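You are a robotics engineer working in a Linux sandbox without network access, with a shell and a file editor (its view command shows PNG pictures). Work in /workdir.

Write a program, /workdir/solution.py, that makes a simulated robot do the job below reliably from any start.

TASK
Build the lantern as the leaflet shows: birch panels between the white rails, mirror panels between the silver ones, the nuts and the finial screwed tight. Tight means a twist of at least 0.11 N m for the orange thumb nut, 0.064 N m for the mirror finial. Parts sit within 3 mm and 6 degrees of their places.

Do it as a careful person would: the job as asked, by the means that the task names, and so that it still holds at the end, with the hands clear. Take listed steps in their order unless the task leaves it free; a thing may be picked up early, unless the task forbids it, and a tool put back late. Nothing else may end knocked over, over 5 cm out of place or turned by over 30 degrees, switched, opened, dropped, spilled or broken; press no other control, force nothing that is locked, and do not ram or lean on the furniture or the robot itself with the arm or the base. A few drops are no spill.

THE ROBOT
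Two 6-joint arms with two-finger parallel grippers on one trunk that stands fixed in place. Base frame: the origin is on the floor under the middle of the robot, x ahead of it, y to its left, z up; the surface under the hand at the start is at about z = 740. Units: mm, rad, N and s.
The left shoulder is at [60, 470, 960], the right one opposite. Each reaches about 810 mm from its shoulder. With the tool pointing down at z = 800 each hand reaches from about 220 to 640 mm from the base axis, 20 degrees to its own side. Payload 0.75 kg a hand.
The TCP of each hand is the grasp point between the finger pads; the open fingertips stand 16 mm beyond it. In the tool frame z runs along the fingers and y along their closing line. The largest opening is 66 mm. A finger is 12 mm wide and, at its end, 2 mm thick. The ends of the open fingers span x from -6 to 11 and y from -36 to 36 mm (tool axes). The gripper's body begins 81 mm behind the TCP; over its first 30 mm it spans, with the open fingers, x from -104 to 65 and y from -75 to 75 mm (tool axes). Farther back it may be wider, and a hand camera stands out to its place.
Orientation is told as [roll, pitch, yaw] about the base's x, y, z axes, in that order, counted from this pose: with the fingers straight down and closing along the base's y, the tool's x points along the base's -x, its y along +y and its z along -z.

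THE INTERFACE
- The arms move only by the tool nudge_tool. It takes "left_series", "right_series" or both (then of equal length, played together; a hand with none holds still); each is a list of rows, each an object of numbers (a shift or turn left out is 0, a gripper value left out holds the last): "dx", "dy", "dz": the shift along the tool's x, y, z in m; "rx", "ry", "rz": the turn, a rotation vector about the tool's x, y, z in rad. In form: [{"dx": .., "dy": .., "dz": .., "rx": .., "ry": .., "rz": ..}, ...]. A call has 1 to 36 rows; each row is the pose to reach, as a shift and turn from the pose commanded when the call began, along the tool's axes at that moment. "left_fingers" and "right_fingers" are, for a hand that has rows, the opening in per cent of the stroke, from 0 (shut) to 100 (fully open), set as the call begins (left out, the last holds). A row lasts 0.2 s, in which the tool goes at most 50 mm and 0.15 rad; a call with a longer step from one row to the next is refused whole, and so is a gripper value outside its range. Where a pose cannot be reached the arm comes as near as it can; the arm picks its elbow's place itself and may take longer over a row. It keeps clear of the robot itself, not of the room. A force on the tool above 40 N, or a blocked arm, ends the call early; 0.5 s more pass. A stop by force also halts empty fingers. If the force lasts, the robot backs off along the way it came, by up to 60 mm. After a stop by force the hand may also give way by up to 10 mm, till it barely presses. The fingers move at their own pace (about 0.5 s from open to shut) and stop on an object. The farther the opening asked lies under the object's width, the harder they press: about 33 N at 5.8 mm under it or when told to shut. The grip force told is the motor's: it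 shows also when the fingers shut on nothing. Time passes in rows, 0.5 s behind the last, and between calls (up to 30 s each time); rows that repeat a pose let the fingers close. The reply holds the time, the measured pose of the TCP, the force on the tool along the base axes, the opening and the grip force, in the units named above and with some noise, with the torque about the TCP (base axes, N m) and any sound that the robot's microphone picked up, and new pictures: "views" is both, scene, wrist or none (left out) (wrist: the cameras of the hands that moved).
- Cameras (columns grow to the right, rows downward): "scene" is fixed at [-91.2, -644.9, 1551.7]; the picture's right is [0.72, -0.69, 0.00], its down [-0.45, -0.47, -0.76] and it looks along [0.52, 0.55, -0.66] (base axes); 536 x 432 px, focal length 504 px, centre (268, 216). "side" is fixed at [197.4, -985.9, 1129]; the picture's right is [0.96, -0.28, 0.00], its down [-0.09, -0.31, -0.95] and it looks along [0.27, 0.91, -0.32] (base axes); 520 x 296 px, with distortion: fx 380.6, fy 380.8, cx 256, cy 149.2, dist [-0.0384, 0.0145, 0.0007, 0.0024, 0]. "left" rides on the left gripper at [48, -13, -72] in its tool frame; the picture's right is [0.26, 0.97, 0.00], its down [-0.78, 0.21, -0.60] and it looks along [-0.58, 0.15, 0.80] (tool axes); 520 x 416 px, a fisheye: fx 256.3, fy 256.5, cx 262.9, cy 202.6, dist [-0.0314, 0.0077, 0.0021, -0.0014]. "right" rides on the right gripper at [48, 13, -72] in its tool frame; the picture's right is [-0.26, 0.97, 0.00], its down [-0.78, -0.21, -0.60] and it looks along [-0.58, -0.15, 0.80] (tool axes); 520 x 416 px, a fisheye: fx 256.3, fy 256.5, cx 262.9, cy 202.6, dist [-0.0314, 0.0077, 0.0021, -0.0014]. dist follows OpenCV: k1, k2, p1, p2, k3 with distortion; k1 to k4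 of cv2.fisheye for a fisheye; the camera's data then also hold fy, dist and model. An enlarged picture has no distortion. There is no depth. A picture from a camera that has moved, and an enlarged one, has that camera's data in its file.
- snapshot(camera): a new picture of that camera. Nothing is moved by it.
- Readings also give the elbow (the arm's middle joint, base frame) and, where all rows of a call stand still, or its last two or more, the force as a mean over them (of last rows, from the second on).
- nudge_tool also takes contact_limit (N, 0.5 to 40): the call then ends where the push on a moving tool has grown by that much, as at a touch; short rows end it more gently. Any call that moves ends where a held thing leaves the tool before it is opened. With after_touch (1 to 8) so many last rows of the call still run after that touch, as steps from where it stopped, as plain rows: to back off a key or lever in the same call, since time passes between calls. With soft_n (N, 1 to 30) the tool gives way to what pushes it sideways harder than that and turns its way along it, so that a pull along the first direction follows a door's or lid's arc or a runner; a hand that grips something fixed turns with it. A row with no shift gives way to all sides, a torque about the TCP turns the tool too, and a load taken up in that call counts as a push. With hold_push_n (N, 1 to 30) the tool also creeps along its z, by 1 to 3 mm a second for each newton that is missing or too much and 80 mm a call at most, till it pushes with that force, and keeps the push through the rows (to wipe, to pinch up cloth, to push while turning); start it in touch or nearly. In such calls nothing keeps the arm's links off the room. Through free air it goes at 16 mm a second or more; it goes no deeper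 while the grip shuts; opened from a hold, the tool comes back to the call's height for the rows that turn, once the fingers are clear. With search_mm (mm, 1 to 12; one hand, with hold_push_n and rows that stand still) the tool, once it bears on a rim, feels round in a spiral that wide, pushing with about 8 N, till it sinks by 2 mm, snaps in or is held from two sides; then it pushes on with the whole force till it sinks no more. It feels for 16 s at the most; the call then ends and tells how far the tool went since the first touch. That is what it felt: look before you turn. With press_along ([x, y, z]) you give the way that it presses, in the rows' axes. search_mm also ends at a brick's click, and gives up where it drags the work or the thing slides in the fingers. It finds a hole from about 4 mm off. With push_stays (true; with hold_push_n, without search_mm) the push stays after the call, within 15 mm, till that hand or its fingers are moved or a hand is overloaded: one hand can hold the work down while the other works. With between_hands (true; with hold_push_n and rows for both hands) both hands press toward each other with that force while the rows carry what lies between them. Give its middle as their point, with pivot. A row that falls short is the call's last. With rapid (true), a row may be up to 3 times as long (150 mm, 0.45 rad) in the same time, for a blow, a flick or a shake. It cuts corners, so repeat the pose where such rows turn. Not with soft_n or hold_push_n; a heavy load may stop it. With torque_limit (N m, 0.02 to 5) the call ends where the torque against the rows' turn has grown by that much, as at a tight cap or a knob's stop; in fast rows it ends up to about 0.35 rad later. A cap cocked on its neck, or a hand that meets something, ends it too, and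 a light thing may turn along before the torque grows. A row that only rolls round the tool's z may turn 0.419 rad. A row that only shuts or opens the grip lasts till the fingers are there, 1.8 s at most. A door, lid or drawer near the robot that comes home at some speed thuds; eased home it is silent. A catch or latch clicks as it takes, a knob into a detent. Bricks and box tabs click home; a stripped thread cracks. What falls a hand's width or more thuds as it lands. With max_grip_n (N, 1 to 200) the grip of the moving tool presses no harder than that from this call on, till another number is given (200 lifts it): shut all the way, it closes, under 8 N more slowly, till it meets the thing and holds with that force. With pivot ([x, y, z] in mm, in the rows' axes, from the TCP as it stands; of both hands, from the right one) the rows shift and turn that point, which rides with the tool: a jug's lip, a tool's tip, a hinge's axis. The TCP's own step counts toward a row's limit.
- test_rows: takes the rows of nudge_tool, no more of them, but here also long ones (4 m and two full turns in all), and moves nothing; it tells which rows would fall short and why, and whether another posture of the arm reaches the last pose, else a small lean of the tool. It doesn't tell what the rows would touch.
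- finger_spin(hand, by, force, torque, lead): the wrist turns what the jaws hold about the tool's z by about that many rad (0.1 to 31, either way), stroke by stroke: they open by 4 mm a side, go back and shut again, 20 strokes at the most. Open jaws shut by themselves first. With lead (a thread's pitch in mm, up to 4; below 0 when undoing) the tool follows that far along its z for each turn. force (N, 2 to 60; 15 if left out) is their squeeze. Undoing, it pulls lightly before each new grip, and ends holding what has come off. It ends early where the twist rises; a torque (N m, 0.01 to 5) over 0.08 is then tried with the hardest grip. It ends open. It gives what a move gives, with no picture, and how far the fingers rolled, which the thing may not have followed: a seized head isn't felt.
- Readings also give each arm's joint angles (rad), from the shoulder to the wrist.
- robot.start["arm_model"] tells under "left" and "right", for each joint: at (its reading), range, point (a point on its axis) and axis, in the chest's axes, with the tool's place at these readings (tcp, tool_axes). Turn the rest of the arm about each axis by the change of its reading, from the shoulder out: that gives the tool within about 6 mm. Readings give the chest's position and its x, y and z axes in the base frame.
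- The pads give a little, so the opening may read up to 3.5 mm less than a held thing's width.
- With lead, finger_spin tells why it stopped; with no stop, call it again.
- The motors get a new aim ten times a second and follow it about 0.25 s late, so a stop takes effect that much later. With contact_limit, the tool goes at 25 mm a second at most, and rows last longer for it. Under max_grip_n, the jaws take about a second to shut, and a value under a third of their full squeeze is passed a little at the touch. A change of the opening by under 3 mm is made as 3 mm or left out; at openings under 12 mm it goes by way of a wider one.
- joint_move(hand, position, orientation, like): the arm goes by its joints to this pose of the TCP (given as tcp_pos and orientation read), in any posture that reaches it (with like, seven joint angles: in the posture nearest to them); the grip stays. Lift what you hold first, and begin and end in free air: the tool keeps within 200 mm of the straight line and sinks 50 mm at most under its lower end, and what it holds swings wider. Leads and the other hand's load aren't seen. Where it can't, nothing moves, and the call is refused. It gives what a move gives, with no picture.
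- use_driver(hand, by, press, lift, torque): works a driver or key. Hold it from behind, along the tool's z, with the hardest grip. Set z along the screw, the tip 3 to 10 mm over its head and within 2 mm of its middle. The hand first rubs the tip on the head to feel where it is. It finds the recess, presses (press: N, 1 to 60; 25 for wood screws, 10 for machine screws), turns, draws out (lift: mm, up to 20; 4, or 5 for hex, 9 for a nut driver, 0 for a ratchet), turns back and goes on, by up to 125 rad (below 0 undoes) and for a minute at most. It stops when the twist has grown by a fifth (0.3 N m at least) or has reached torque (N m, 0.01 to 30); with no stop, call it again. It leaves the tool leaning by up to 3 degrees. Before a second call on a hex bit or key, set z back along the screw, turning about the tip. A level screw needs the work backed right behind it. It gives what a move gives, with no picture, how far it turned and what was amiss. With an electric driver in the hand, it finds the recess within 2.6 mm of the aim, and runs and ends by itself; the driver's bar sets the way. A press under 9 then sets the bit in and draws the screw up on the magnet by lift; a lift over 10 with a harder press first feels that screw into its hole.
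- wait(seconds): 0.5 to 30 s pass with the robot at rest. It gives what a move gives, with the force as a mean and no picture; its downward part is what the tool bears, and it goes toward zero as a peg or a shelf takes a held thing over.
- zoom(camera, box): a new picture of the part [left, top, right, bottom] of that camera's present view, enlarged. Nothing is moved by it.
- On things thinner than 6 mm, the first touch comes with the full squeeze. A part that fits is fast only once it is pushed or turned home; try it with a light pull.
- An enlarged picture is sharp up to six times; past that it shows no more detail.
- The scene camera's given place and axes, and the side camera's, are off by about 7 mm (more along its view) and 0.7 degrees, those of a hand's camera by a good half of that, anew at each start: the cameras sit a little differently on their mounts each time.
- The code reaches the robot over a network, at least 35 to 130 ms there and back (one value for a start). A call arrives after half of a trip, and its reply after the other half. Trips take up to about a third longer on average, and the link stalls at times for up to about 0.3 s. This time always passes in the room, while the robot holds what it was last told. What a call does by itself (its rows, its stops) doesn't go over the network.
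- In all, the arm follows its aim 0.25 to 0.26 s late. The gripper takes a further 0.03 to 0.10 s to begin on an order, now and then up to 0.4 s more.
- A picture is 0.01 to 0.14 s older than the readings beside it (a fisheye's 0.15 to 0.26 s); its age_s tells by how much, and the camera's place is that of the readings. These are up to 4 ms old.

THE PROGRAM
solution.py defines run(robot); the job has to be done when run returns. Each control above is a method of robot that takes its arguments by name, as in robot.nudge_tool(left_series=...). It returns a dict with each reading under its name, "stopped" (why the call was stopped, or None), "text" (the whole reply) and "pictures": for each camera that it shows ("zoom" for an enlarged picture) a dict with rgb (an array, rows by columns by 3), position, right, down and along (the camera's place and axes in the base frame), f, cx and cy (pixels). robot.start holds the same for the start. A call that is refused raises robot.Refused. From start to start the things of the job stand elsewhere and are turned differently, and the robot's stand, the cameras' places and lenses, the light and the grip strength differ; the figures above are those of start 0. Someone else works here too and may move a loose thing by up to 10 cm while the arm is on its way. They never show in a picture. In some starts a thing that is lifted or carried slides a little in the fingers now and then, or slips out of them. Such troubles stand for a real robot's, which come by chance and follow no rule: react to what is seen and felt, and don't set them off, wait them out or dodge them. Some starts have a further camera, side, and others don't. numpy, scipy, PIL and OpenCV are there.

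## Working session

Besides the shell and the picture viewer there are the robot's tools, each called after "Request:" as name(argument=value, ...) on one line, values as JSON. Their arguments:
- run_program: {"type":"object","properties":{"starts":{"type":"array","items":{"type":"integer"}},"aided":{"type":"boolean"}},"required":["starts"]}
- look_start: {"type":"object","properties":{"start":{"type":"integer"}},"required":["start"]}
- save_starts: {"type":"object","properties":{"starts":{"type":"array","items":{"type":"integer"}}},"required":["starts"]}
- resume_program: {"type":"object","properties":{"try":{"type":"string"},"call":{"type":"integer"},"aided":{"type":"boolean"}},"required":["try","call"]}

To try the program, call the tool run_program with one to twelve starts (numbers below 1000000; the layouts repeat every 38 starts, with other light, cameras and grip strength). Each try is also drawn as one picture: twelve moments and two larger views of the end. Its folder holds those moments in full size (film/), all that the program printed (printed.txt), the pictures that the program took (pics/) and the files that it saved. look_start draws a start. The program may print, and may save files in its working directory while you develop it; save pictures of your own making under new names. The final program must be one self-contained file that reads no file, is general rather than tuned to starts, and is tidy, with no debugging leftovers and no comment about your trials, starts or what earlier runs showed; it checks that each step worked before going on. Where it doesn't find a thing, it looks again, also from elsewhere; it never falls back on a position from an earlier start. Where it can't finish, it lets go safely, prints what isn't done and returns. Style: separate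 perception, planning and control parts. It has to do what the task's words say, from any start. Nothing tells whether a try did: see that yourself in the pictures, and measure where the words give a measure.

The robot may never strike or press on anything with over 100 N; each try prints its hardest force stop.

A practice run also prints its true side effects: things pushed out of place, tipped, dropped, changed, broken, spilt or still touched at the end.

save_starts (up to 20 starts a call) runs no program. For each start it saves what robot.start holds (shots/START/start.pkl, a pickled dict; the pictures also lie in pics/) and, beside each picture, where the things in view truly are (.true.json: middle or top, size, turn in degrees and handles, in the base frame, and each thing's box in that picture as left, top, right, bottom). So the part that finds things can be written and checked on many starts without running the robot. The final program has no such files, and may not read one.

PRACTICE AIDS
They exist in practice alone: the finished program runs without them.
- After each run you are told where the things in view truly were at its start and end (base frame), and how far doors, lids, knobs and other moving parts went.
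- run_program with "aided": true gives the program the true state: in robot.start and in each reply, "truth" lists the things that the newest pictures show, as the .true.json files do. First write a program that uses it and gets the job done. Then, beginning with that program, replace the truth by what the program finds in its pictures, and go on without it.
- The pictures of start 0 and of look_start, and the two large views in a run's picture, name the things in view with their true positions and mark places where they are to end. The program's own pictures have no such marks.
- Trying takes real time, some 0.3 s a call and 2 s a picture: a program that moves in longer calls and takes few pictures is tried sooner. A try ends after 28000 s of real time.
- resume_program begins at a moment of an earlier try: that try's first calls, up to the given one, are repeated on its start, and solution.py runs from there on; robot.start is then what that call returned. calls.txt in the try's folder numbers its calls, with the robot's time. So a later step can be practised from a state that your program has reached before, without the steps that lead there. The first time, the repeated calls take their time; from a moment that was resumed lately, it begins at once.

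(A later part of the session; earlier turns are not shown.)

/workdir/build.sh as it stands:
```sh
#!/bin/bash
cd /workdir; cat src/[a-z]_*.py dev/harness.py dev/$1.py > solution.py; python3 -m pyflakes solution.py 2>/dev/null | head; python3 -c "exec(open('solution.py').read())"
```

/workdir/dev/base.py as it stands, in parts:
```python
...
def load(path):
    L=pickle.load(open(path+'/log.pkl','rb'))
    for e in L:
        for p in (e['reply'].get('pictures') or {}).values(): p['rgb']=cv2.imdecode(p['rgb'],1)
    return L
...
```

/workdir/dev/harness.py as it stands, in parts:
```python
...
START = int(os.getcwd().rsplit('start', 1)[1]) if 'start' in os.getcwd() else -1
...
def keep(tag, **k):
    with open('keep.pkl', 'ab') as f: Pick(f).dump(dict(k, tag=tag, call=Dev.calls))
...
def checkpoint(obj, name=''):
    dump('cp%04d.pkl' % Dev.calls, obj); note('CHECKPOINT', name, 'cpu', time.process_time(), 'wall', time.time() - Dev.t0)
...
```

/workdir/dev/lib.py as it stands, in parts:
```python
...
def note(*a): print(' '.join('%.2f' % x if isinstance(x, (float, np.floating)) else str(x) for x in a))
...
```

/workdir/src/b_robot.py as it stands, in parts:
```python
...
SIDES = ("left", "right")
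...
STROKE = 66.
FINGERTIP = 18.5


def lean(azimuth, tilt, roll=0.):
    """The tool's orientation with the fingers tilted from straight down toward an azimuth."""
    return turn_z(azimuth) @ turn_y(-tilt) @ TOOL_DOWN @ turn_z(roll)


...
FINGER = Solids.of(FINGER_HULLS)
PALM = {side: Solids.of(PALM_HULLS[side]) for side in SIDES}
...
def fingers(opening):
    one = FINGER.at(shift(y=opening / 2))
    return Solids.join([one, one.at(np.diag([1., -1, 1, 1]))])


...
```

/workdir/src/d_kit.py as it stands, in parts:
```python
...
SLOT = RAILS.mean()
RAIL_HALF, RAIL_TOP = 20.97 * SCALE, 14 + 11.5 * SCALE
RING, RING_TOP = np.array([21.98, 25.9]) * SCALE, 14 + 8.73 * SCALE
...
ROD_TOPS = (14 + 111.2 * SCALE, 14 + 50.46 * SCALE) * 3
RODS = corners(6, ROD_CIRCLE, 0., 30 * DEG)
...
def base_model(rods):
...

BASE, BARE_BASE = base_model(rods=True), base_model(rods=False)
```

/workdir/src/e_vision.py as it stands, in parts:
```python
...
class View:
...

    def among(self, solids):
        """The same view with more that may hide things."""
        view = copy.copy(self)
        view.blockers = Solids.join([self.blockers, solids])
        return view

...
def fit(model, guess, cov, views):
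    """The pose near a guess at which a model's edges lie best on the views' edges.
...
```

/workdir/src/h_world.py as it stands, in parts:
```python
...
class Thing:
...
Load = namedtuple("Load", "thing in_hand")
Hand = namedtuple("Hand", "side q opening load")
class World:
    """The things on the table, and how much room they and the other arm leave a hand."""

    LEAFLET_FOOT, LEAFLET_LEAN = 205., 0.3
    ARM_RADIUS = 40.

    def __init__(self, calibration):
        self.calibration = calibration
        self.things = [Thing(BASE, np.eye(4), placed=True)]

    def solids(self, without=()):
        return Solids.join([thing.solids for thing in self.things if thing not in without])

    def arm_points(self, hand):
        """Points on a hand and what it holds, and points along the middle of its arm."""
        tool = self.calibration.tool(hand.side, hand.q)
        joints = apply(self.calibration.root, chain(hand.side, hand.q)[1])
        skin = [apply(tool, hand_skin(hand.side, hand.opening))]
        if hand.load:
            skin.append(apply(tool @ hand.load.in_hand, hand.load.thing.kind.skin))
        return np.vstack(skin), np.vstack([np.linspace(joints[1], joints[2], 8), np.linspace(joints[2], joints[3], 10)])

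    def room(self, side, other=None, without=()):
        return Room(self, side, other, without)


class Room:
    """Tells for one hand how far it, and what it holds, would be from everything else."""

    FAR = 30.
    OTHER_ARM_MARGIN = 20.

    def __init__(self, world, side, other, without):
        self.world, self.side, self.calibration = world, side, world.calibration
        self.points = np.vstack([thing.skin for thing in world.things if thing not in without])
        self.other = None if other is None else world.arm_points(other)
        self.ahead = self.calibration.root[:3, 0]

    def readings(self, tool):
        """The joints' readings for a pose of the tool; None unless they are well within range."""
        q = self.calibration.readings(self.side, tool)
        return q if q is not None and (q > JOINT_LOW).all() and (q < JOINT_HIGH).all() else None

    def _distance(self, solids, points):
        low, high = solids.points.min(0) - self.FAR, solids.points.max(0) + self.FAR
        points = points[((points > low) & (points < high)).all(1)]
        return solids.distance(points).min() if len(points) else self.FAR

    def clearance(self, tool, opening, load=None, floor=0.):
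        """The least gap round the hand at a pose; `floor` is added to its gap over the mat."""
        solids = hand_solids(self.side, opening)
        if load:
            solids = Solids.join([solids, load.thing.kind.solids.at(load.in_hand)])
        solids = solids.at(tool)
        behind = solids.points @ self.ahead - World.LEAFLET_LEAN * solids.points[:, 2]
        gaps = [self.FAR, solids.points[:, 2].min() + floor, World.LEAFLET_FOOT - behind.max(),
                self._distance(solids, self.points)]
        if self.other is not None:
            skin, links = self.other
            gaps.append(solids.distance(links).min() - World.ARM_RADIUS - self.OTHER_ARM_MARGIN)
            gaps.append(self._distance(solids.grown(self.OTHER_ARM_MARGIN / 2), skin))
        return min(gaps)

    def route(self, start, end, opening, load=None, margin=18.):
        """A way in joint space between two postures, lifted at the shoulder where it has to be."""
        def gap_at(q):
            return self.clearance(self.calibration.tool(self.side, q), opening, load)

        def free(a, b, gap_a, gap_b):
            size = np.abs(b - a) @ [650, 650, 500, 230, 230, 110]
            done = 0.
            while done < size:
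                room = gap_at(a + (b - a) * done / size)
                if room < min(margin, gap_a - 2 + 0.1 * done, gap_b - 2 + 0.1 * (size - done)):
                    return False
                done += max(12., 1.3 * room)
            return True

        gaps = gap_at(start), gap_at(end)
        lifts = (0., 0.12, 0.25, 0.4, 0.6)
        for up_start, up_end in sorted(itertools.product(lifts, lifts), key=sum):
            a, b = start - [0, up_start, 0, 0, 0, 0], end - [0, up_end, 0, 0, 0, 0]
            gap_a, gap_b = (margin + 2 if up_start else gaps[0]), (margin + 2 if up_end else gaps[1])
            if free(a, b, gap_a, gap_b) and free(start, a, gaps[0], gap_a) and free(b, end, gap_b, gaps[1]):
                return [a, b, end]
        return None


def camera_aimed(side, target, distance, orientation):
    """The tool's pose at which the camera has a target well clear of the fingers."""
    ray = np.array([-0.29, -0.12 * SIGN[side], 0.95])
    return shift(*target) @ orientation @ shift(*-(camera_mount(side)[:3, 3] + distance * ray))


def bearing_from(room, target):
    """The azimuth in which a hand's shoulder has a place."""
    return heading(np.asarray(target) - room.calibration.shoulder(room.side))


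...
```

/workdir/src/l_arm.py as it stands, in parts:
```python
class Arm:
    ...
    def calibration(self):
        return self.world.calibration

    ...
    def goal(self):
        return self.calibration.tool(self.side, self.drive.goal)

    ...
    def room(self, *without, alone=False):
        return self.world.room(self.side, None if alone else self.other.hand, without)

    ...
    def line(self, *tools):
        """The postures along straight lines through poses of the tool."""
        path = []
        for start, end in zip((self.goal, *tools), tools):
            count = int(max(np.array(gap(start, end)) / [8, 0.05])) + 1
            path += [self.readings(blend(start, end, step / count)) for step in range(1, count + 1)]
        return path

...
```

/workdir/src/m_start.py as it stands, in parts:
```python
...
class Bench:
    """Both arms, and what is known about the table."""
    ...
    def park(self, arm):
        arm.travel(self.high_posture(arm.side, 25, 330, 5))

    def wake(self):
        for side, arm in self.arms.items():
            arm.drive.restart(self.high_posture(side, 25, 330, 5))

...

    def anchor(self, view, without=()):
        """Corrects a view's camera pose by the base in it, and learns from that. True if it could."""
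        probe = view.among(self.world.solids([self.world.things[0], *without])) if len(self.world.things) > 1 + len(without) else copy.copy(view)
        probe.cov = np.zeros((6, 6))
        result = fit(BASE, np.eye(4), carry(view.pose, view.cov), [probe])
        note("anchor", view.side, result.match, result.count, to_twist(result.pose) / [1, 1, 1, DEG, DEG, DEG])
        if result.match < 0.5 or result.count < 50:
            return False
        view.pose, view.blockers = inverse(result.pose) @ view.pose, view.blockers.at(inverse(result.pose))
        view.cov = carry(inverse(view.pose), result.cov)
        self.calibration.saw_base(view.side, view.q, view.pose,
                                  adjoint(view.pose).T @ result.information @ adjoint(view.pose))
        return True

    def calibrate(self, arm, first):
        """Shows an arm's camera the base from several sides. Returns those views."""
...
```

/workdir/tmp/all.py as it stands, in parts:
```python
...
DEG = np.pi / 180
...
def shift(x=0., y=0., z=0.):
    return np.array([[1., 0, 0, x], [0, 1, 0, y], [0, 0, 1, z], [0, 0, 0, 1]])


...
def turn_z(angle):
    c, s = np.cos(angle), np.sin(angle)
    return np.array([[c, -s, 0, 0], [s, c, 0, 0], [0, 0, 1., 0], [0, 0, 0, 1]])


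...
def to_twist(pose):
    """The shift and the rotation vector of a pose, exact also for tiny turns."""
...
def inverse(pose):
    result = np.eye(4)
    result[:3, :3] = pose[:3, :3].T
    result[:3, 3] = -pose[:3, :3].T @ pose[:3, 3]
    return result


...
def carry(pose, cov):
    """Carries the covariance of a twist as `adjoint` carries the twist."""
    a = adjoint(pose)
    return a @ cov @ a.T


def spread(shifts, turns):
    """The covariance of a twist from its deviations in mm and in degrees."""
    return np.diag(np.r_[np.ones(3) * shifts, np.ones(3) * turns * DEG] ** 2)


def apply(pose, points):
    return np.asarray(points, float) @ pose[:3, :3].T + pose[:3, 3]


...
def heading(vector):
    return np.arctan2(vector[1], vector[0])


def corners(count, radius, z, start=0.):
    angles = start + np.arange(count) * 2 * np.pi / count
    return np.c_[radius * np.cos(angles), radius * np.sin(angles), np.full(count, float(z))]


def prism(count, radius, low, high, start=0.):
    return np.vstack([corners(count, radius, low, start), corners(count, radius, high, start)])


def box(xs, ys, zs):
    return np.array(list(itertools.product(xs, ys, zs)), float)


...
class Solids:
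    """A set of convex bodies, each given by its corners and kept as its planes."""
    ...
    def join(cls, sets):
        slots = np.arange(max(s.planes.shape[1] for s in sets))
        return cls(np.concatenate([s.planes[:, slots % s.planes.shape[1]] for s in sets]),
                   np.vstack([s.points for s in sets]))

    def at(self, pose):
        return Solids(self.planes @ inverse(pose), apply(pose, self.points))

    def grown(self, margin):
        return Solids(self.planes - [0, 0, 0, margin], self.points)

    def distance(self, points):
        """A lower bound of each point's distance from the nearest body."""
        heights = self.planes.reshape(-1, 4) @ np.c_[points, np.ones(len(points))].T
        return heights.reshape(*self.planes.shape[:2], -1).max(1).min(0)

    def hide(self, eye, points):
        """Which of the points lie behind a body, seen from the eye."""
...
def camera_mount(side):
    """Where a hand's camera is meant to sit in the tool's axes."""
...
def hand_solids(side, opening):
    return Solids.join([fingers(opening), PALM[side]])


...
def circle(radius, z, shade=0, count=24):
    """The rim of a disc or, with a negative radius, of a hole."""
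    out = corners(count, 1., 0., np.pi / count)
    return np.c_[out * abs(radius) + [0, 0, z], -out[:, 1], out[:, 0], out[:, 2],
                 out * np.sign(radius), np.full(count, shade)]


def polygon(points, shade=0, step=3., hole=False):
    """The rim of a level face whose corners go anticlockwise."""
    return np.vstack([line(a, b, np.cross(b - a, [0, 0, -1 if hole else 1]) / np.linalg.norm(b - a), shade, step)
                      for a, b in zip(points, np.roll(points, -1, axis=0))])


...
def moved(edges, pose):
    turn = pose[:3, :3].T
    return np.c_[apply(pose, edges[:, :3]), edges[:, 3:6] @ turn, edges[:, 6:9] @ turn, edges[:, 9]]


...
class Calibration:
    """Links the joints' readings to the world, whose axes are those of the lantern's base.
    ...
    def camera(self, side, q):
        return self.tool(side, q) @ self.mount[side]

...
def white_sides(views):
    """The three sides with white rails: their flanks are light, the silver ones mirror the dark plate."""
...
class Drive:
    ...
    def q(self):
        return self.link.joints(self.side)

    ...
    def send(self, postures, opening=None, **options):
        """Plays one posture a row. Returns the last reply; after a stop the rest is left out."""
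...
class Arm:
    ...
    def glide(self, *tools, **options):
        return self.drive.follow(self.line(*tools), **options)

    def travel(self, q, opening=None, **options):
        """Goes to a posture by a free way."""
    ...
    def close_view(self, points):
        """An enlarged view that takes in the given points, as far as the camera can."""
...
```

```bash
cd /workdir; python3 - <<'EOF'
import re
p='src/d_kit.py'; s=open(p).read()
s=s[:s.index('BASE, BARE_BASE')]+'''BASE, BARE_BASE = base_model(rods=True), base_model(rods=False)

Grasp = namedtuple("Grasp", "tool width cost")


class Kind(Model):
    """A kind of part: its shape, the turns about its axis that leave it alike, and how to hold it."""

    def __init__(self, name, shape, folds, grasps):
        super().__init__(*shape)
        self.name, self.folds = name, folds
        self.grasps = sorted(grasps, key=lambda grasp: grasp.cost)
        self.height, self.radius = self.skin[:, 2].max(), np.hypot(*self.skin[:, :2].T).max()

    @property
    def turns(self):
        count = self.folds or 24
        return [turn_z(2 * np.pi * k / count) for k in range(count)]


def grasps_at(point, width, azimuths=(0,), tilts=range(0, 71, 10), floor=1.5, cost=0.):
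    """Grasps with the pads at a point, or as much higher as keeps the fingertips over a floor."""
    for azimuth, tilt, roll in itertools.product(azimuths, tilts, (0, 180)):
        tool = shift(*point) @ lean(azimuth * DEG, tilt * DEG, roll * DEG) @ shift(*-PAD)
        lift = max(0., floor - apply(tool, FINGER.points)[:, 2].min())
        yield Grasp(shift(z=lift) @ tool, width, cost + abs(tilt - 15) / 30 + (tilt / 55) ** 4 + roll / 150)


def rectangle(x, y, z):
    return np.array([(-x, -y, z), (x, -y, z), (x, y, z), (-x, y, z)], float)


def uprights(points, low, high, step):
    return [line((x, y, low), (x, y, high), (x, y, 0), 0, step) for x, y, _ in points]


def candle_kind():
    radius, top = 22., 52.4
    shape = ([prism(24, radius, 0, top), prism(6, 5.5, top, 74)], [circle(radius, top, 0, 36), circle(radius, 0, 0, 36)],
             [dict(radius=radius, low=2, high=top - 2)])
    return Kind("candle", shape, 0, grasps_at((0, 0, 33), 2 * radius))


def post_kind():
    radius, top = 8., 94.
    shape = ([prism(16, radius, 0, top)], [circle(radius, top, 1), circle(-3.2, top, 1, 16), circle(radius, 0)],
             [dict(radius=radius, low=2, high=top - 2)])
    return Kind("post", shape, 0, [*grasps_at((0, 0, 72), 2 * radius), *grasps_at((0, 0, 84), 2 * radius, cost=0.6)])


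def panel_kind(name):
    thick, half, top = 2.45, 22.9, 93.
    edges = [polygon(rectangle(thick, half, z)) for z in (0, top)] + uprights(rectangle(thick, half, 0), 0, top, 4.)
    grasps = [grasp for way in (1, -1) for along, z, cost in ((0, 76, 0), (0, 83, 0.4), (12, 83, 0.9), (-12, 80, 1.2))
              for grasp in grasps_at((0, way * along, z), 2 * thick, (90 * way,), cost=cost)]
    return Kind(name, ([box((-thick, thick), (-half, half), (0, top))], edges), 2, grasps)


def frame_kind():
    top = 8.2
    outer, inner = corners(6, 83.2, 0, 30 * DEG), corners(6, 43.9, 0, 30 * DEG)
    hulls = [np.vstack([ring[[k - 1, k]] + [0, 0, z] for ring in (outer, inner) for z in (0, top)]) for k in range(6)]
    edges = [polygon(ring + [0, 0, z], step=5., hole=ring is inner) for ring in (outer, inner) for z in (0, top)]
    edges += [moved(circle(-3.8, top, 0, 12), shift(*rod)) for rod in RODS[::2]]
    grasps = [grasp for side in (0, 60) for grasp in
              grasps_at(apply(turn_z(side * DEG), (55, 0, 0)), 34., (side + 90, side - 90), range(0, 51, 10), 1.2)]
    return Kind("frame", (hulls, edges), 3, grasps)


def roof_kind():
    eaves, ridge = corners(6, 52.1, 8.5, 30 * DEG), corners(6, 13.9, 28.6, 30 * DEG)
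    knob, knob_top = 11.8, 39.8
    hulls = [np.vstack([eaves, eaves - [0, 0, 3], ridge]), prism(6, 43., 0, 5.5, 30 * DEG),
             prism(16, knob, 28.6, knob_top), prism(6, 3., knob_top, 48.5)]
    edges = [polygon(eaves, step=5.), circle(knob, knob_top)]
    edges += [line(low, high, np.cross((0, 0, 1), low), 0, 5.) for low, high in zip(eaves, ridge)]
    return Kind("roof", (hulls, edges, [dict(radius=knob, low=30, high=39)]), 6,
                grasps_at((0, 0, 0), 2 * knob, (0, 15, 30, 45), floor=30.))


def nut_kind():
    radius, top = 10.75, 14.5
    shape = ([np.vstack([prism(24, radius, 0, top), corners(12, 4.5, 20.5)])],
             [circle(radius, top, 1, 36), circle(radius, 0, 0, 36)], [dict(radius=radius, low=1, high=top - 1, step=2.)])
    return Kind("nut", shape, 0, grasps_at((0, 0, 0), 21., floor=2.))


def finial_kind():
    half, top = 12.2, 23.
    edges = [polygon(rectangle(half, half, top), 1), polygon(rectangle(10.8, 10.8, top), 1, hole=True),
             polygon(rectangle(12, 12, 0))] + uprights(rectangle(12, 12, 0), 0, top, 3.)
    return Kind("finial", ([box((-half, half), (-half, half), (0, top))], edges), 4, grasps_at((0, 0, 9), 24., floor=3.))


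CANDLE, POST, FRAME, ROOF, NUT, FINIAL = (make() for make in
                                          (candle_kind, post_kind, frame_kind, roof_kind, nut_kind, finial_kind))
BIRCH, MIRROR = panel_kind("birch panel"), panel_kind("mirror panel")
'''
open(p,'w').write(s)
p='src/b_robot.py'; s=open(p).read()
s=s.replace("FINGERTIP = 18.5\n","FINGERTIP = 18.5\nPAD = np.array([3., 0., 14.])\n")
open(p,'w').write(s)
p='src/h_world.py'; s=open(p).read()
a=s.index("    def clearance(self"); b=s.index("    def route(self")
s=s[:a]+'''    def clearance(self, tool, opening, load=None, low=False):
        """The least gap round the hand at a pose. If `low`, the fingers may come down to the mat."""
        palm, front = PALM[self.side].grown(self.PALM_MARGIN).at(tool), fingers(opening).at(tool)
        if load:
            front = Solids.join([front, load.thing.kind.solids.at(tool @ load.in_hand)])
        solids = Solids.join([palm, front])
        behind = solids.points @ self.ahead - World.LEAFLET_LEAN * solids.points[:, 2]
        gaps = [self.FAR, palm.points[:, 2].min() - World.CLUTTER, World.LEAFLET_FOOT - behind.max(),
                self._distance(solids, self.points)]
        if not low:
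            gaps.append(front.points[:, 2].min() - World.CLUTTER)
        for skin, links in self.others:
            gaps.append(solids.distance(links).min() - World.ARM_RADIUS - self.OTHER_ARM_MARGIN)
            gaps.append(self._distance(solids.grown(self.OTHER_ARM_MARGIN / 2), skin))
        return min(gaps)

'''+s[b:]
s=s.replace("    ARM_RADIUS = 40.\n","    ARM_RADIUS = 40.\n    CLUTTER = 14.\n").replace("    OTHER_ARM_MARGIN = 20.\n","    PALM_MARGIN, OTHER_ARM_MARGIN = 5., 20.\n")
s=s.replace("def room(self, side, other=None, without=()):\n        return Room(self, side, other, without)","def room(self, side, others=(), without=()):\n        return Room(self, side, others, without)")
s=s.replace("def __init__(self, world, side, other, without):","def __init__(self, world, side, others, without):").replace("self.other = None if other is None else world.arm_points(other)","self.others = [world.arm_points(hand) for hand in others]")
open(p,'w').write(s)
p='src/l_arm.py'; s=open(p).read()
s=s.replace("self.world.room(self.side, None if alone else self.other.hand, without)","self.world.room(self.side, [] if alone else [self.other.hand], without)")
open(p,'w').write(s)
EOF
cat > src/i_grasps.py <<'EOF'


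# ======================================================================
# Planning: which hand takes a part, and how
# ======================================================================

# A place to take a part from or to put it: its pose, the turns that do as well,
# and how far straight above it the hand has to be able to go.
Place = namedtuple("Place", "pose turns rise")
Stance = namedtuple("Stance", "cost pose")
Move = namedtuple("Move", "cost side grasp start goal")

PLAY_TO_TAKE, PLAY_TO_LEAVE = 18., 10.
LEAST_GAP = 2.


def strain(q):
    """How awkward a posture is: stretched out, twisted, or with the wrist nearly straight."""
    return max(0., 0.95 - q[2]) * 3 + max(0., 0.6 - q[4]) * 4 + abs(q[3]) * 0.4 + abs(q[5]) * 0.15


def stance(room, place, grasp, play, limit=np.inf):
    """The best of a place's turns for a grasp, with free room straight above; None if none does."""
    reached = []
    for turn in place.turns:
        tool = place.pose @ turn @ grasp.tool
        low = room.readings(tool)
        high = None if low is None else room.readings(shift(z=place.rise) @ tool)
        if high is not None and np.abs(high - low).max() < 1.:
            reached.append(Stance(max(strain(low), strain(high)), place.pose @ turn))
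    best = None
    for cost, pose in sorted(reached, key=lambda entry: entry.cost):
        if cost >= limit:
            break
        least, height = np.inf, 0.
        while least >= LEAST_GAP and height < place.rise:
            here = room.clearance(shift(z=height) @ pose @ grasp.tool, min(grasp.width + play, STROKE), low=True)
            least, height = min(least, here), height + max(8., 1.5 * here)
        cost += max(0., 7 - least) * 0.15
        if least >= LEAST_GAP and cost < limit:
            best, limit = Stance(cost, pose), cost
    return best


def plan_move(rooms, kind, start, goal, limit=np.inf):
    """The easiest way for one hand to carry a part from one place to another; or None."""
    best = None
    for grasp, room in itertools.product(kind.grasps, rooms):
        if grasp.cost >= limit:
            break
        put = stance(room, goal, grasp, PLAY_TO_LEAVE, limit - grasp.cost)
        take = put and stance(room, start, grasp, PLAY_TO_TAKE, 2 * (limit - grasp.cost - put.cost))
        if take:
            limit = grasp.cost + put.cost + take.cost / 2
            best = Move(limit, room.side, grasp, take.pose, put.pose)
    return best
EOF
cat > dev/layouts.py <<'EOF'
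import json
LAY=json.load(open('/workdir/tmp/layouts.json'))
def layout(s):
    o,T=LAY[str(s)]; cal=Calibration(shift(441+o[0],-16+o[1],750)@turn_z(60*DEG)); w=World(cal)
    def add(kind,x,y,yaw=0): w.things.append(Thing(kind,cal.root@shift(x,y,750)@turn_z(yaw*DEG)))
    for x,y in ((315,135),(315,215),(315,295),(375,175),(375,255),(375,335)): add(POST,x+o[0],y+o[1])
    for y in (145,235,325): add(BIRCH,470+o[0],y+o[1]); add(MIRROR,555+o[0],y+40+o[1])
    for y in (-255,-305,-355): add(NUT,315+o[0],y+o[1])
    add(FINIAL,385+o[0],-280+o[1],7*s)
    for k,n in ((CANDLE,'battery candle'),(FRAME,'top frame'),(ROOF,'lantern roof')): add(k,*T[n][0])
    return w
def describe(w,m):
    t=m.goal@m.grasp.tool; q=w.calibration.readings(m.side,t)
    return '%s%d%s:%.1f'%(m.side[0],round(np.arccos(-t[2,2])/DEG),'r' if t[2,0]>1e-3 else '',m.cost)
EOF
cat > tmp/p1.py <<'EOF'
exec(open('/workdir/dev/lib.py').read()); exec(open('/workdir/dev/layouts.py').read())
for s in [int(a) for a in sys.argv[1].split(',')]:
    w=layout(s); t0=time.time(); out=[]
    steps=[(CANDLE,shift(z=14),130)]+[(POST,shift(*RODS[k]+[0,0,14]),135) for k in range(6)]+[(BIRCH if k%2 else MIRROR,turn_z(k*60*DEG)@shift(SLOT,0,14),135) for k in (1,3,5,0,2,4)]+[(FRAME,shift(z=108),45)]+[(NUT,shift(*RODS[k]+[0,0,116]),45) for k in (0,2,4)]+[(ROOF,shift(z=111),50),(FINIAL,shift(z=151),35)]
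    for kind,pose,rise in steps:
        best=None
        for th in [t for t in w.things if t.kind is kind and not t.placed]:
            m=plan_move([w.room(sd) for sd in SIDES],kind,Place(th.pose,kind.turns,60),Place(pose,NUT.turns if kind is FINIAL else kind.turns,rise),best[0].cost if best else 9)
            if m: best=m,th
        if best: out.append(describe(w,best[0])); th=best[1]
        else: out.append('--')
        th.pose,th.placed=pose,True
    print(s,LAY[str(s)][0],'C',out[0],'P',*out[1:7],'B',*out[7:10],'M',*out[10:13],'F',out[13],'N',*out[14:17],'R',out[17],'f',out[18],'t%.0f'%(time.time()-t0))
EOF
(python3 tmp/p1.py 0,1,3,4,5 > tmp/o1.txt 2>&1 &); python3 tmp/p1.py 9,10,14,17,18,19; cat tmp/o1.txt
```

```text
9 [-50, 50] C r10:2.1 P l10:0.2 l10:0.2 l10:0.3 l20:0.7 l20:0.9 l20:0.4 B l10:0.6 l20:0.6 l20:1.0 M l10:0.4 l10:0.5 -- F r20:0.6 N r40:2.4 r10:1.0 r20:1.1 R r20:0.6 f r20:0.7 t9
10 [50, 0] C -- P l20:0.6 l20:0.4 l30:1.1 l50:3.0 l50:4.2 l40:2.0 B l60:5.8 l40:2.7 l60:5.8 M l30:1.5 l30:1.8 -- F r20:0.5 N r40:2.3 r10:1.0 r30:1.6 R r30:1.0 f r30:1.1 t8
14 [50, -50] C r10:1.6 P r30:0.8 l30:0.9 l40:1.8 r40:1.9 r70:7.2 l40:2.9 B -- l50:4.0 -- M l40:2.4 l40:2.8 -- F r10:0.4 N r30:1.7 r10:1.1 r20:1.2 R r20:0.4 f r20:0.7 t12
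17 [0, 50] C -- P l10:0.2 l10:0.2 l20:0.4 l30:1.2 l30:1.1 l20:0.5 B l10:0.6 l20:1.0 l30:2.3 M l20:0.5 l10:0.5 -- F r20:0.6 N r40:2.4 r10:1.1 r30:1.6 R l20:0.7 f r30:1.1 t6
18 [100, 0] C -- P l30:1.0 l30:0.9 r40:1.8 l60:5.5 -- l40:2.7 B -- l50:3.8 -- M -- -- -- F r30:1.3 N r40:2.9 r20:1.2 r40:2.2 R r30:1.7 f r40:1.8 t6
19 [50, 100] C -- P l10:0.2 l10:0.2 l20:0.4 l30:1.0 l30:1.2 l20:0.7 B l10:0.6 l20:0.6 l40:2.9 M l20:0.4 l10:0.5 -- F r40:1.8 N l40:2.6 r30:1.6 r50:4.1 R l20:0.6 f r40:2.5 t3
0 [0, 0] C r10:1.7 P l20:0.4 l10:0.3 l30:0.9 l40:2.1 l40:2.0 l30:1.0 B l20:1.9 l30:2.1 l40:3.2 M l20:0.8 l20:0.8 -- F r10:0.5 N r30:1.9 r10:1.1 r20:1.1 R r20:0.6 f r20:0.7 t9
1 [0, -50] C -- P r20:0.6 l20:0.5 l30:1.5 r30:1.5 l50:4.6 l40:1.8 B -- l50:3.5 l50:4.5 M l30:1.7 l30:1.9 -- F r10:0.4 N r20:1.2 r10:1.1 r20:1.1 R r10:0.5 f r10:0.6 t10
3 [0, 150] C l10:0.6 P l10:0.2 l10:0.2 l10:0.3 l10:0.3 l20:0.5 l10:0.3 B l10:0.6 l10:0.4 l20:0.7 M l10:0.3 l10:0.5 l20:1.6 F r40:2.2 N l20:1.1 r30:1.8 r50:3.9 R l10:1.0 f l30:1.3 t6
4 [0, 100] C -- P l10:0.2 l10:0.2 l10:0.2 l20:0.4 l20:0.8 l20:0.5 B l10:0.6 l20:0.6 l20:1.2 M l10:0.3 l10:0.5 -- F r30:1.4 N l30:1.8 r20:1.2 r40:2.5 R r40:1.7 f r40:1.6 t8
5 [100, 50] C -- P l20:0.8 l20:0.3 l30:0.9 l40:2.6 l50:4.4 l40:1.9 B l40:3.6 l40:2.5 -- M -- -- -- F r40:1.6 N r50:4.0 r30:1.5 r40:3.4 R r40:2.2 f r40:2.3 t6
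```

```bash
cd /workdir; cat >> src/h_world.py <<'EOF'


def watch_posture(room, points, blockers, across):
    """A free posture whose camera has the points well in sight, looking across another line of sight."""
    target, options = points.mean(0), []
    for swing, tilt, distance in itertools.product(range(-60, 61, 20), (15, 30, 42, 52), (190, 230, 290)):
        tool = camera_aimed(room.side, target, distance, lean(bearing_from(room, target) + swing * DEG, tilt * DEG))
        q = room.readings(tool)
        if q is not None:
            options.append((watch_merit(tool @ camera_mount(room.side), points, blockers, across) - abs(swing) / 200,
                            tool, q))
    for merit, tool, q in sorted(options, key=lambda option: -option[0]):
        if room.clearance(tool, STROKE) > 18:
            return merit, q
    return None


def watch_merit(camera, points, blockers, across):
    ray = points.mean(0) - camera[:3, 3]
    distance = np.linalg.norm(ray)
    return 4 * (~blockers.hide(camera[:3, 3], points)).mean() - 1.5 * (ray @ across / distance) ** 2 - distance / 200
EOF
python3 - <<'EOF'
p='/workdir/src/i_grasps.py'; s=open(p).read()
s=s.replace('''Stance = namedtuple("Stance", "cost pose")
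Move = namedtuple("Move", "cost side grasp start goal")''','''Stance = namedtuple("Stance", "cost pose tool")
Move = namedtuple("Move", "cost side grasp take put")''')
s=s.replace("reached.append(Stance(max(strain(low), strain(high)), place.pose @ turn))","reached.append(Stance(max(strain(low), strain(high)), place.pose @ turn, tool))")
s=s.replace("for cost, pose in sorted(reached","for cost, pose, tool in sorted(reached").replace("shift(z=height) @ pose @ grasp.tool,","shift(z=height) @ tool,").replace("Stance(cost, pose), cost","Stance(cost, pose, tool), cost")
s=s.replace("grasp, take.pose, put.pose)","grasp, take, put)")
open(p,'w').write(s)
p='/workdir/src/m_start.py'; s=open(p).read()
a=s.index("    def anchor("); b=s.index("        probe.cov =")
s=s[:a]+'''    def anchor(self, view, hiding=()):
        """Corrects a view's camera pose by the base in it, and learns from that. True if it could."""
        probe = view.among(*(thing.solids for thing in self.world.things[1:]), *hiding)
'''+s[b:]
open(p,'w').write(s)
p='/workdir/src/e_vision.py'; s=open(p).read()
s=s.replace("def among(self, solids):","def among(self, *solids):").replace("Solids.join([self.blockers, solids])","Solids.join([self.blockers, *solids])")
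open(p,'w').write(s)
p='/workdir/src/d_kit.py'; s=open(p).read()
s=s.replace('grasps_at((0, 0, 33), 2 * radius))','[*grasps_at((0, 0, 36), 2 * radius), *grasps_at((0, 0, 45), 2 * radius, cost=0.5)])')
open(p,'w').write(s)
EOF
cat > dev/xlib.py <<'EOF'
def startup(robot):
    T = robot.start['truth']
    b = Bench(robot); b.wake(); views = []
    for side in ('right', 'left'):
        views += b.calibrate(b.arms[side], side == 'right'); b.park(b.arms[side])
    b.white_sides = white_sides(views); R = b.calibration.root
    K = {'candle': CANDLE, 'post': POST, 'birch': BIRCH, 'mirror p': MIRROR, 'frame': FRAME, 'roof': ROOF, 'nut': NUT}
    for t in T:
        k = [v for n, v in K.items() if n in t['name']][0]
        yaw = t['yaw'] + (90 if k in (BIRCH, MIRROR) else 30)
        for dy in ((0, -50, -100) if k is NUT else (0,)):
            p = R @ shift(t['centre'][0], t['centre'][1] + dy, 750) @ turn_z(yaw * DEG); p[2, 3] = 0
            b.world.things.append(Thing(k, p))
        if k is NUT: b.world.things.append(Thing(FINIAL, p @ turn_z(-yaw * DEG) @ shift(70, 75, 0)))
    return b
def tw(p): return to_twist(p) / [1, 1, 1, DEG, DEG, DEG]
def xtake(b, thing, goal, sides=SIDES):
    kind = thing.kind
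    m = plan_move([b.arms[s].room(alone=True) for s in sides], kind, Place(thing.pose, kind.turns, 60), goal)
    arm = b.arms[m.side]; note('plan', m.side, m.cost, np.arccos(-m.take.tool[2, 2]) / DEG)
    arm.travel(arm.readings(shift(z=60) @ m.take.tool), opening=STROKE, rest=1)
    v = arm.close_view(thing.skin); f = fit(kind, m.take.pose, spread((3, 3, .5), (.3, .3, 3 if kind.folds else .01)), [v]); keep('look', view=v, pose=f.pose, kind=kind)
    note('seen', f.match, f.count, tw(inverse(m.take.pose) @ f.pose))
    thing.pose = shift(*f.pose[:2, 3], 0) @ turn_z(heading(f.pose[:2, 0])); tool = thing.pose @ m.grasp.tool
    arm.glide(shift(z=12) @ tool, opening=min(STROKE, m.grasp.width + 18), speed=80); arm.glide(tool, speed=30, rest=1)
    note('at grasp', tw(inverse(tool) @ arm.tool))
    arm.drive.send([arm.drive.goal] * 4, opening=0); note('closed', arm.drive.opening, b.link.reply[arm.side + '_finger_force'], tw(inverse(tool) @ arm.tool))
    in_hand = inverse(arm.tool) @ thing.pose; b.world.things.remove(thing); arm.load = Load(thing, in_hand)
    arm.glide(shift(z=20) @ tool, speed=40, free=False); arm.glide(shift(z=115 if kind.height > 60 else 60) @ tool, rest=1)
    v = arm.close_view(apply(arm.tool @ in_hand, kind.skin)); v.cov = spread(.1, .05)
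    f = fit(kind, arm.tool @ in_hand, carry(inverse(in_hand) @ shift(*PAD), spread((1.2, .5, 1.2), (2, 2, 1.5))), [v]); keep('held', view=v, pose=f.pose, kind=kind)
    note('held', arm.drive.opening, f.match, f.count, tw(inverse(arm.tool @ in_hand) @ f.pose), np.sqrt(np.diag(f.cov))[:3])
    arm.load = Load(thing, inverse(arm.tool) @ f.pose)
    return arm, m
def xmeasure(b, arm, tag='meas', anchor=True):
    thing, in_hand = arm.load; kind = thing.kind; guess = arm.tool @ in_hand; pts = apply(guess, kind.skin)
    views = [arm.close_view(np.vstack([pts[pts[:, 2] < pts[:, 2].min() + 40], guess[:3, 3] + box((-45, 45), (-45, 45), (-20,))])), arm.other.close_view(np.vstack([pts, prism(6, 70, 14, 20)]))]
    for v in views: b.anchor(v, [kind.solids.at(guess).grown(2)])
    guess = arm.tool @ in_hand; cov = carry(inverse(in_hand) @ shift(*PAD), spread(1., 1.5))
    vs = [v.among(b.world.solids()) for v in views]
    fs = [fit(kind, guess, cov, x) for x in (vs[:1], vs[1:], vs)]
    for f in fs: note(tag, f.match, f.count, f.pose[:3, 3] - guess[:3, 3], f.pose[:2, 2] / DEG, np.sqrt(np.diag(f.cov))[:3])
    keep(tag, views=vs, pose=f.pose, kind=kind); arm.load = Load(thing, inverse(arm.tool) @ f.pose)
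def xhover(b, arm, pose, rise):
    thing, in_hand = arm.load; tool = pose @ inverse(in_hand)
    hands = [Hand(arm.side, arm.readings(shift(z=z) @ tool), 30, arm.load) for z in (-15, 30)]
    pts = apply(pose, thing.kind.skin); pts = pts[pts[:, 2] < pose[2, 3] + 12]
    ray = pose[:3, 3] - (tool @ camera_mount(arm.side))[:3, 3]
    w = watch_posture(b.world.room(arm.other.side, hands + [arm.hand]), pts, Solids.join([b.world.solids(), hand_solids(arm.side, 20).at(tool)]), ray / np.linalg.norm(ray))
    note('watch', w); arm.other.travel(w[1])
    arm.travel(arm.readings(shift(z=rise) @ tool)); arm.glide(tool, speed=60, rest=1)
EOF
cat dev/xlib.py > dev/e8.py; cat >> dev/e8.py <<'EOF'
def main(robot):
    b = startup(robot); m = START // 38
    kind, seat, rim = [(POST, shift(*RODS[1] + [0, 0, 14]), ROD_TOPS[1]), (BIRCH, turn_z(60 * DEG) @ shift(SLOT, 0, 14), RAIL_TOP), (CANDLE, shift(z=14), RING_TOP), (NUT, shift(*RODS[2] + [0, 0, 100]), ROD_TOPS[2])][m]
    thing = [t for t in b.world.things if t.kind is kind][0]
    arm, mv = xtake(b, thing, Place(seat, kind.turns, 130 if m < 3 else 60))
    pose = mv.put.pose.copy(); pose[2, 3] = rim + 5
    xhover(b, arm, pose, max(25, 140 - pose[2, 3])); xmeasure(b, arm)
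    arm.glide(pose @ inverse(arm.load.in_hand), speed=30, rest=1); xmeasure(b, arm)
    checkpoint((b, arm, pose))
    az = bearing_from(arm.room(), pose[:3, 3]); u, v = turn_z(az)[:3, :2].T
    if m == 1: u, v = pose[:3, 0], -pose[:3, 0]
    at = lambda: (arm.tool @ arm.load.in_hand)[:3, 3] - pose[:3, 3] + [0, 0, 5]
    def rel(): a = at(); return np.array([a @ u, a @ np.cross([0, 0, 1], u), a[2]])
    for d, r in [(u, 0), (u, 0), (v, .7), (u, .7), (v, 1.4), (u, 1.4), (-v, 1.4), (-u, 1.4), (v, 2.2), (u, 2.2), (v, 3.2), (u, 3.2), (u, 0)]:
        tool = shift(*d * r) @ pose @ inverse(arm.load.in_hand)
        arm.glide(shift(z=4) @ tool, speed=40, free=False); arm.glide(shift(z=-3) @ tool, speed=20); a0 = rel()
        arm.glide(shift(z=-9) @ tool, speed=20, free=False); a1 = rel()
        arm.glide(shift(z=-(15 if m != 2 else 13)) @ tool, speed=20, free=False, rest=1); a2 = rel()
        note('peck', r, a0, a1, a2, b.link.reply[arm.side + '_force'])
        if r in (1.4, 3.2) and d is v: xmeasure(b, arm, 'pressed')
    arm.glide(pose @ inverse(arm.load.in_hand), speed=30, rest=1, free=False); xmeasure(b, arm)
EOF
./build.sh e8
```

```text
(no output)
```

Request:
run_program(starts=[0,38,76,114], aided=true)

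```text
start 0: the program ran to its end; ended at 162 s after 113 calls; force stops 0; side effects: hl post0 is still touched; picture: runs/010_start0/film.png
truly, at the start (base frame, mm): battery candle middle [299.0, -51.0, 787.0], turned 45.0 degrees; silver post middle [315.0, 135.0, 797.0], turned -90.0 degrees; birch panel middle [470.0, 145.0, 797.0], turned -90.0 degrees; silver post middle [315.0, 215.0, 797.0], turned -90.0 degrees; mirror panel middle [555.0, 185.0, 797.0], turned -90.0 degrees; silver post middle [315.0, 295.0, 797.0], turned -90.0 degrees; birch panel middle [470.0, 235.0, 797.0], turned -90.0 degrees; silver post middle [375.0, 175.0, 797.0], turned -90.0 degrees; mirror panel middle [555.0, 275.0, 797.0], turned -90.0 degrees; silver post middle [375.0, 255.0, 797.0], turned -90.0 degrees; birch panel middle [470.0, 325.0, 797.0], turned -90.0 degrees; silver post middle [375.0, 335.0, 797.0], turned -90.0 degrees; mirror panel middle [555.0, 365.0, 797.0], turned -90.0 degrees; top frame middle [461.0, -408.0, 754.0], turned 102.0 degrees; lantern roof middle [504.0, -227.0, 774.0], turned -132.0 degrees; orange thumb nut middle [315.0, -255.0, 760.0], turned -90.0 degrees
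truly, at the end (base frame, mm): battery candle middle [299.0, -51.0, 787.0], turned 45.0 degrees; silver post middle [383.0, 17.0, 870.0], turned -84.0 degrees; birch panel middle [470.0, 145.0, 797.0], turned -90.0 degrees; silver post middle [315.0, 215.0, 797.0], turned -90.0 degrees; mirror panel middle [555.0, 185.0, 797.0], turned -90.0 degrees; silver post middle [315.0, 295.0, 797.0], turned -90.0 degrees; birch panel middle [470.0, 235.0, 797.0], turned -90.0 degrees; silver post middle [375.0, 175.0, 797.0], turned -90.0 degrees; mirror panel middle [555.0, 275.0, 797.0], turned -90.0 degrees; silver post middle [375.0, 255.0, 797.0], turned -90.0 degrees; birch panel middle [470.0, 325.0, 797.0], turned -90.0 degrees; silver post middle [375.0, 335.0, 797.0], turned -90.0 degrees; mirror panel middle [555.0, 365.0, 797.0], turned -90.0 degrees; top frame middle [461.0, -408.0, 754.0], turned 102.0 degrees; lantern roof middle [504.0, -227.0, 774.0], turned -132.0 degrees; orange thumb nut middle [315.0, -255.0, 760.0], turned -90.0 degrees

start 38: the program ran to its end; ended at 169 s after 113 calls; force stops 0; side effects: hl panel0 is still touched; picture: runs/010_start38/film.png
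truly, at the start (base frame, mm): battery candle middle [299.0, -51.0, 787.0], turned 45.0 degrees; silver post middle [315.0, 135.0, 797.0], turned -90.0 degrees; birch panel middle [470.0, 145.0, 797.0], turned -90.0 degrees; silver post middle [315.0, 215.0, 797.0], turned -90.0 degrees; mirror panel middle [555.0, 185.0, 797.0], turned -90.0 degrees; silver post middle [315.0, 295.0, 797.0], turned -90.0 degrees; birch panel middle [470.0, 235.0, 797.0], turned -90.0 degrees; silver post middle [375.0, 175.0, 797.0], turned -90.0 degrees; mirror panel middle [555.0, 275.0, 797.0], turned -90.0 degrees; silver post middle [375.0, 255.0, 797.0], turned -90.0 degrees; birch panel middle [470.0, 325.0, 797.0], turned -90.0 degrees; silver post middle [375.0, 335.0, 797.0], turned -90.0 degrees; mirror panel middle [555.0, 365.0, 797.0], turned -90.0 degrees; top frame middle [461.0, -408.0, 754.0], turned 103.0 degrees; lantern roof middle [504.0, -227.0, 774.0], turned -132.0 degrees; orange thumb nut middle [315.0, -255.0, 760.0], turned -90.0 degrees
truly, at the end (base frame, mm): battery candle middle [299.0, -51.0, 787.0], turned 45.0 degrees; silver post middle [315.0, 135.0, 797.0], turned -90.0 degrees; birch panel middle [411.0, 33.0, 830.0], turned 30.0 degrees; silver post middle [315.0, 215.0, 797.0], turned -90.0 degrees; mirror panel middle [555.0, 185.0, 797.0], turned -90.0 degrees; silver post middle [315.0, 295.0, 797.0], turned -90.0 degrees; birch panel middle [470.0, 235.0, 797.0], turned -90.0 degrees; silver post middle [375.0, 175.0, 797.0], turned -90.0 degrees; mirror panel middle [555.0, 275.0, 797.0], turned -90.0 degrees; silver post middle [375.0, 255.0, 797.0], turned -90.0 degrees; birch panel middle [470.0, 325.0, 797.0], turned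 -90.0 degrees; silver post middle [375.0, 335.0, 797.0], turned -90.0 degrees; mirror panel middle [555.0, 365.0, 797.0], turned -90.0 degrees; top frame middle [461.0, -408.0, 754.0], turned 103.0 degrees; lantern roof middle [504.0, -227.0, 774.0], turned -132.0 degrees; orange thumb nut middle [315.0, -255.0, 760.0], turned -90.0 degrees

start 76: the program ran to its end; ended at 161 s after 113 calls; force stops 0; side effects: hl candle is still touched; picture: runs/010_start76/film.png
truly, at the start (base frame, mm): battery candle middle [299.0, -51.0, 787.0], turned 45.0 degrees; silver post middle [315.0, 135.0, 797.0], turned -90.0 degrees; birch panel middle [470.0, 145.0, 797.0], turned -90.0 degrees; silver post middle [315.0, 215.0, 797.0], turned -90.0 degrees; mirror panel middle [555.0, 185.0, 797.0], turned -90.0 degrees; silver post middle [315.0, 295.0, 797.0], turned -90.0 degrees; birch panel middle [470.0, 235.0, 797.0], turned -90.0 degrees; silver post middle [375.0, 175.0, 797.0], turned -90.0 degrees; mirror panel middle [555.0, 275.0, 797.0], turned -90.0 degrees; silver post middle [375.0, 255.0, 797.0], turned -90.0 degrees; birch panel middle [470.0, 325.0, 797.0], turned -90.0 degrees; silver post middle [375.0, 335.0, 797.0], turned -90.0 degrees; mirror panel middle [555.0, 365.0, 797.0], turned -90.0 degrees; top frame middle [461.0, -408.0, 754.0], turned 102.0 degrees; lantern roof middle [504.0, -227.0, 774.0], turned -132.0 degrees; orange thumb nut middle [315.0, -255.0, 760.0], turned -90.0 degrees
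truly, at the end (base frame, mm): battery candle middle [441.0, -13.0, 816.0], turned 31.0 degrees; silver post middle [315.0, 135.0, 797.0], turned -90.0 degrees; birch panel middle [470.0, 145.0, 797.0], turned -90.0 degrees; silver post middle [315.0, 215.0, 797.0], turned -90.0 degrees; mirror panel middle [555.0, 185.0, 797.0], turned -90.0 degrees; silver post middle [315.0, 295.0, 797.0], turned -90.0 degrees; birch panel middle [470.0, 235.0, 797.0], turned -90.0 degrees; silver post middle [375.0, 175.0, 797.0], turned -90.0 degrees; mirror panel middle [555.0, 275.0, 797.0], turned -90.0 degrees; silver post middle [375.0, 255.0, 797.0], turned -90.0 degrees; birch panel middle [470.0, 325.0, 797.0], turned -90.0 degrees; silver post middle [375.0, 335.0, 797.0], turned -90.0 degrees; mirror panel middle [555.0, 365.0, 797.0], turned -90.0 degrees; top frame middle [461.0, -408.0, 754.0], turned 102.0 degrees; lantern roof middle [504.0, -227.0, 774.0], turned -132.0 degrees; orange thumb nut middle [315.0, -255.0, 760.0], turned -90.0 degrees

start 114: the program ran to its end; ended at 169 s after 113 calls; force stops 0; side effects: hl nut0 is still touched; picture: runs/010_start114/film.png
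truly, at the start (base frame, mm): battery candle middle [299.0, -51.0, 787.0], turned 45.0 degrees; silver post middle [315.0, 135.0, 797.0], turned -90.0 degrees; birch panel middle [470.0, 145.0, 797.0], turned -90.0 degrees; silver post middle [315.0, 215.0, 797.0], turned -90.0 degrees; mirror panel middle [555.0, 185.0, 797.0], turned -90.0 degrees; silver post middle [315.0, 295.0, 797.0], turned -90.0 degrees; birch panel middle [470.0, 235.0, 797.0], turned -90.0 degrees; silver post middle [375.0, 175.0, 797.0], turned -90.0 degrees; mirror panel middle [555.0, 275.0, 797.0], turned -90.0 degrees; silver post middle [375.0, 255.0, 797.0], turned -90.0 degrees; birch panel middle [470.0, 325.0, 797.0], turned -90.0 degrees; silver post middle [375.0, 335.0, 797.0], turned -90.0 degrees; mirror panel middle [555.0, 365.0, 797.0], turned -90.0 degrees; top frame middle [461.0, -408.0, 754.0], turned 102.0 degrees; lantern roof middle [504.0, -227.0, 774.0], turned -132.0 degrees; orange thumb nut middle [315.0, -255.0, 760.0], turned -90.0 degrees
truly, at the end (base frame, mm): battery candle middle [299.0, -51.0, 787.0], turned 45.0 degrees; silver post middle [315.0, 135.0, 797.0], turned -90.0 degrees; birch panel middle [470.0, 145.0, 797.0], turned -90.0 degrees; silver post middle [315.0, 215.0, 797.0], turned -90.0 degrees; mirror panel middle [555.0, 185.0, 797.0], turned -90.0 degrees; silver post middle [315.0, 295.0, 797.0], turned -90.0 degrees; birch panel middle [470.0, 235.0, 797.0], turned -90.0 degrees; silver post middle [375.0, 175.0, 797.0], turned -90.0 degrees; mirror panel middle [555.0, 275.0, 797.0], turned -90.0 degrees; silver post middle [375.0, 255.0, 797.0], turned -90.0 degrees; birch panel middle [470.0, 325.0, 797.0], turned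 -90.0 degrees; silver post middle [375.0, 335.0, 797.0], turned -90.0 degrees; mirror panel middle [555.0, 365.0, 797.0], turned -90.0 degrees; top frame middle [461.0, -408.0, 754.0], turned 102.0 degrees; lantern roof middle [504.0, -227.0, 774.0], turned -132.0 degrees; orange thumb nut middle [385.0, -52.0, 899.0], turned 15.0 degrees
```

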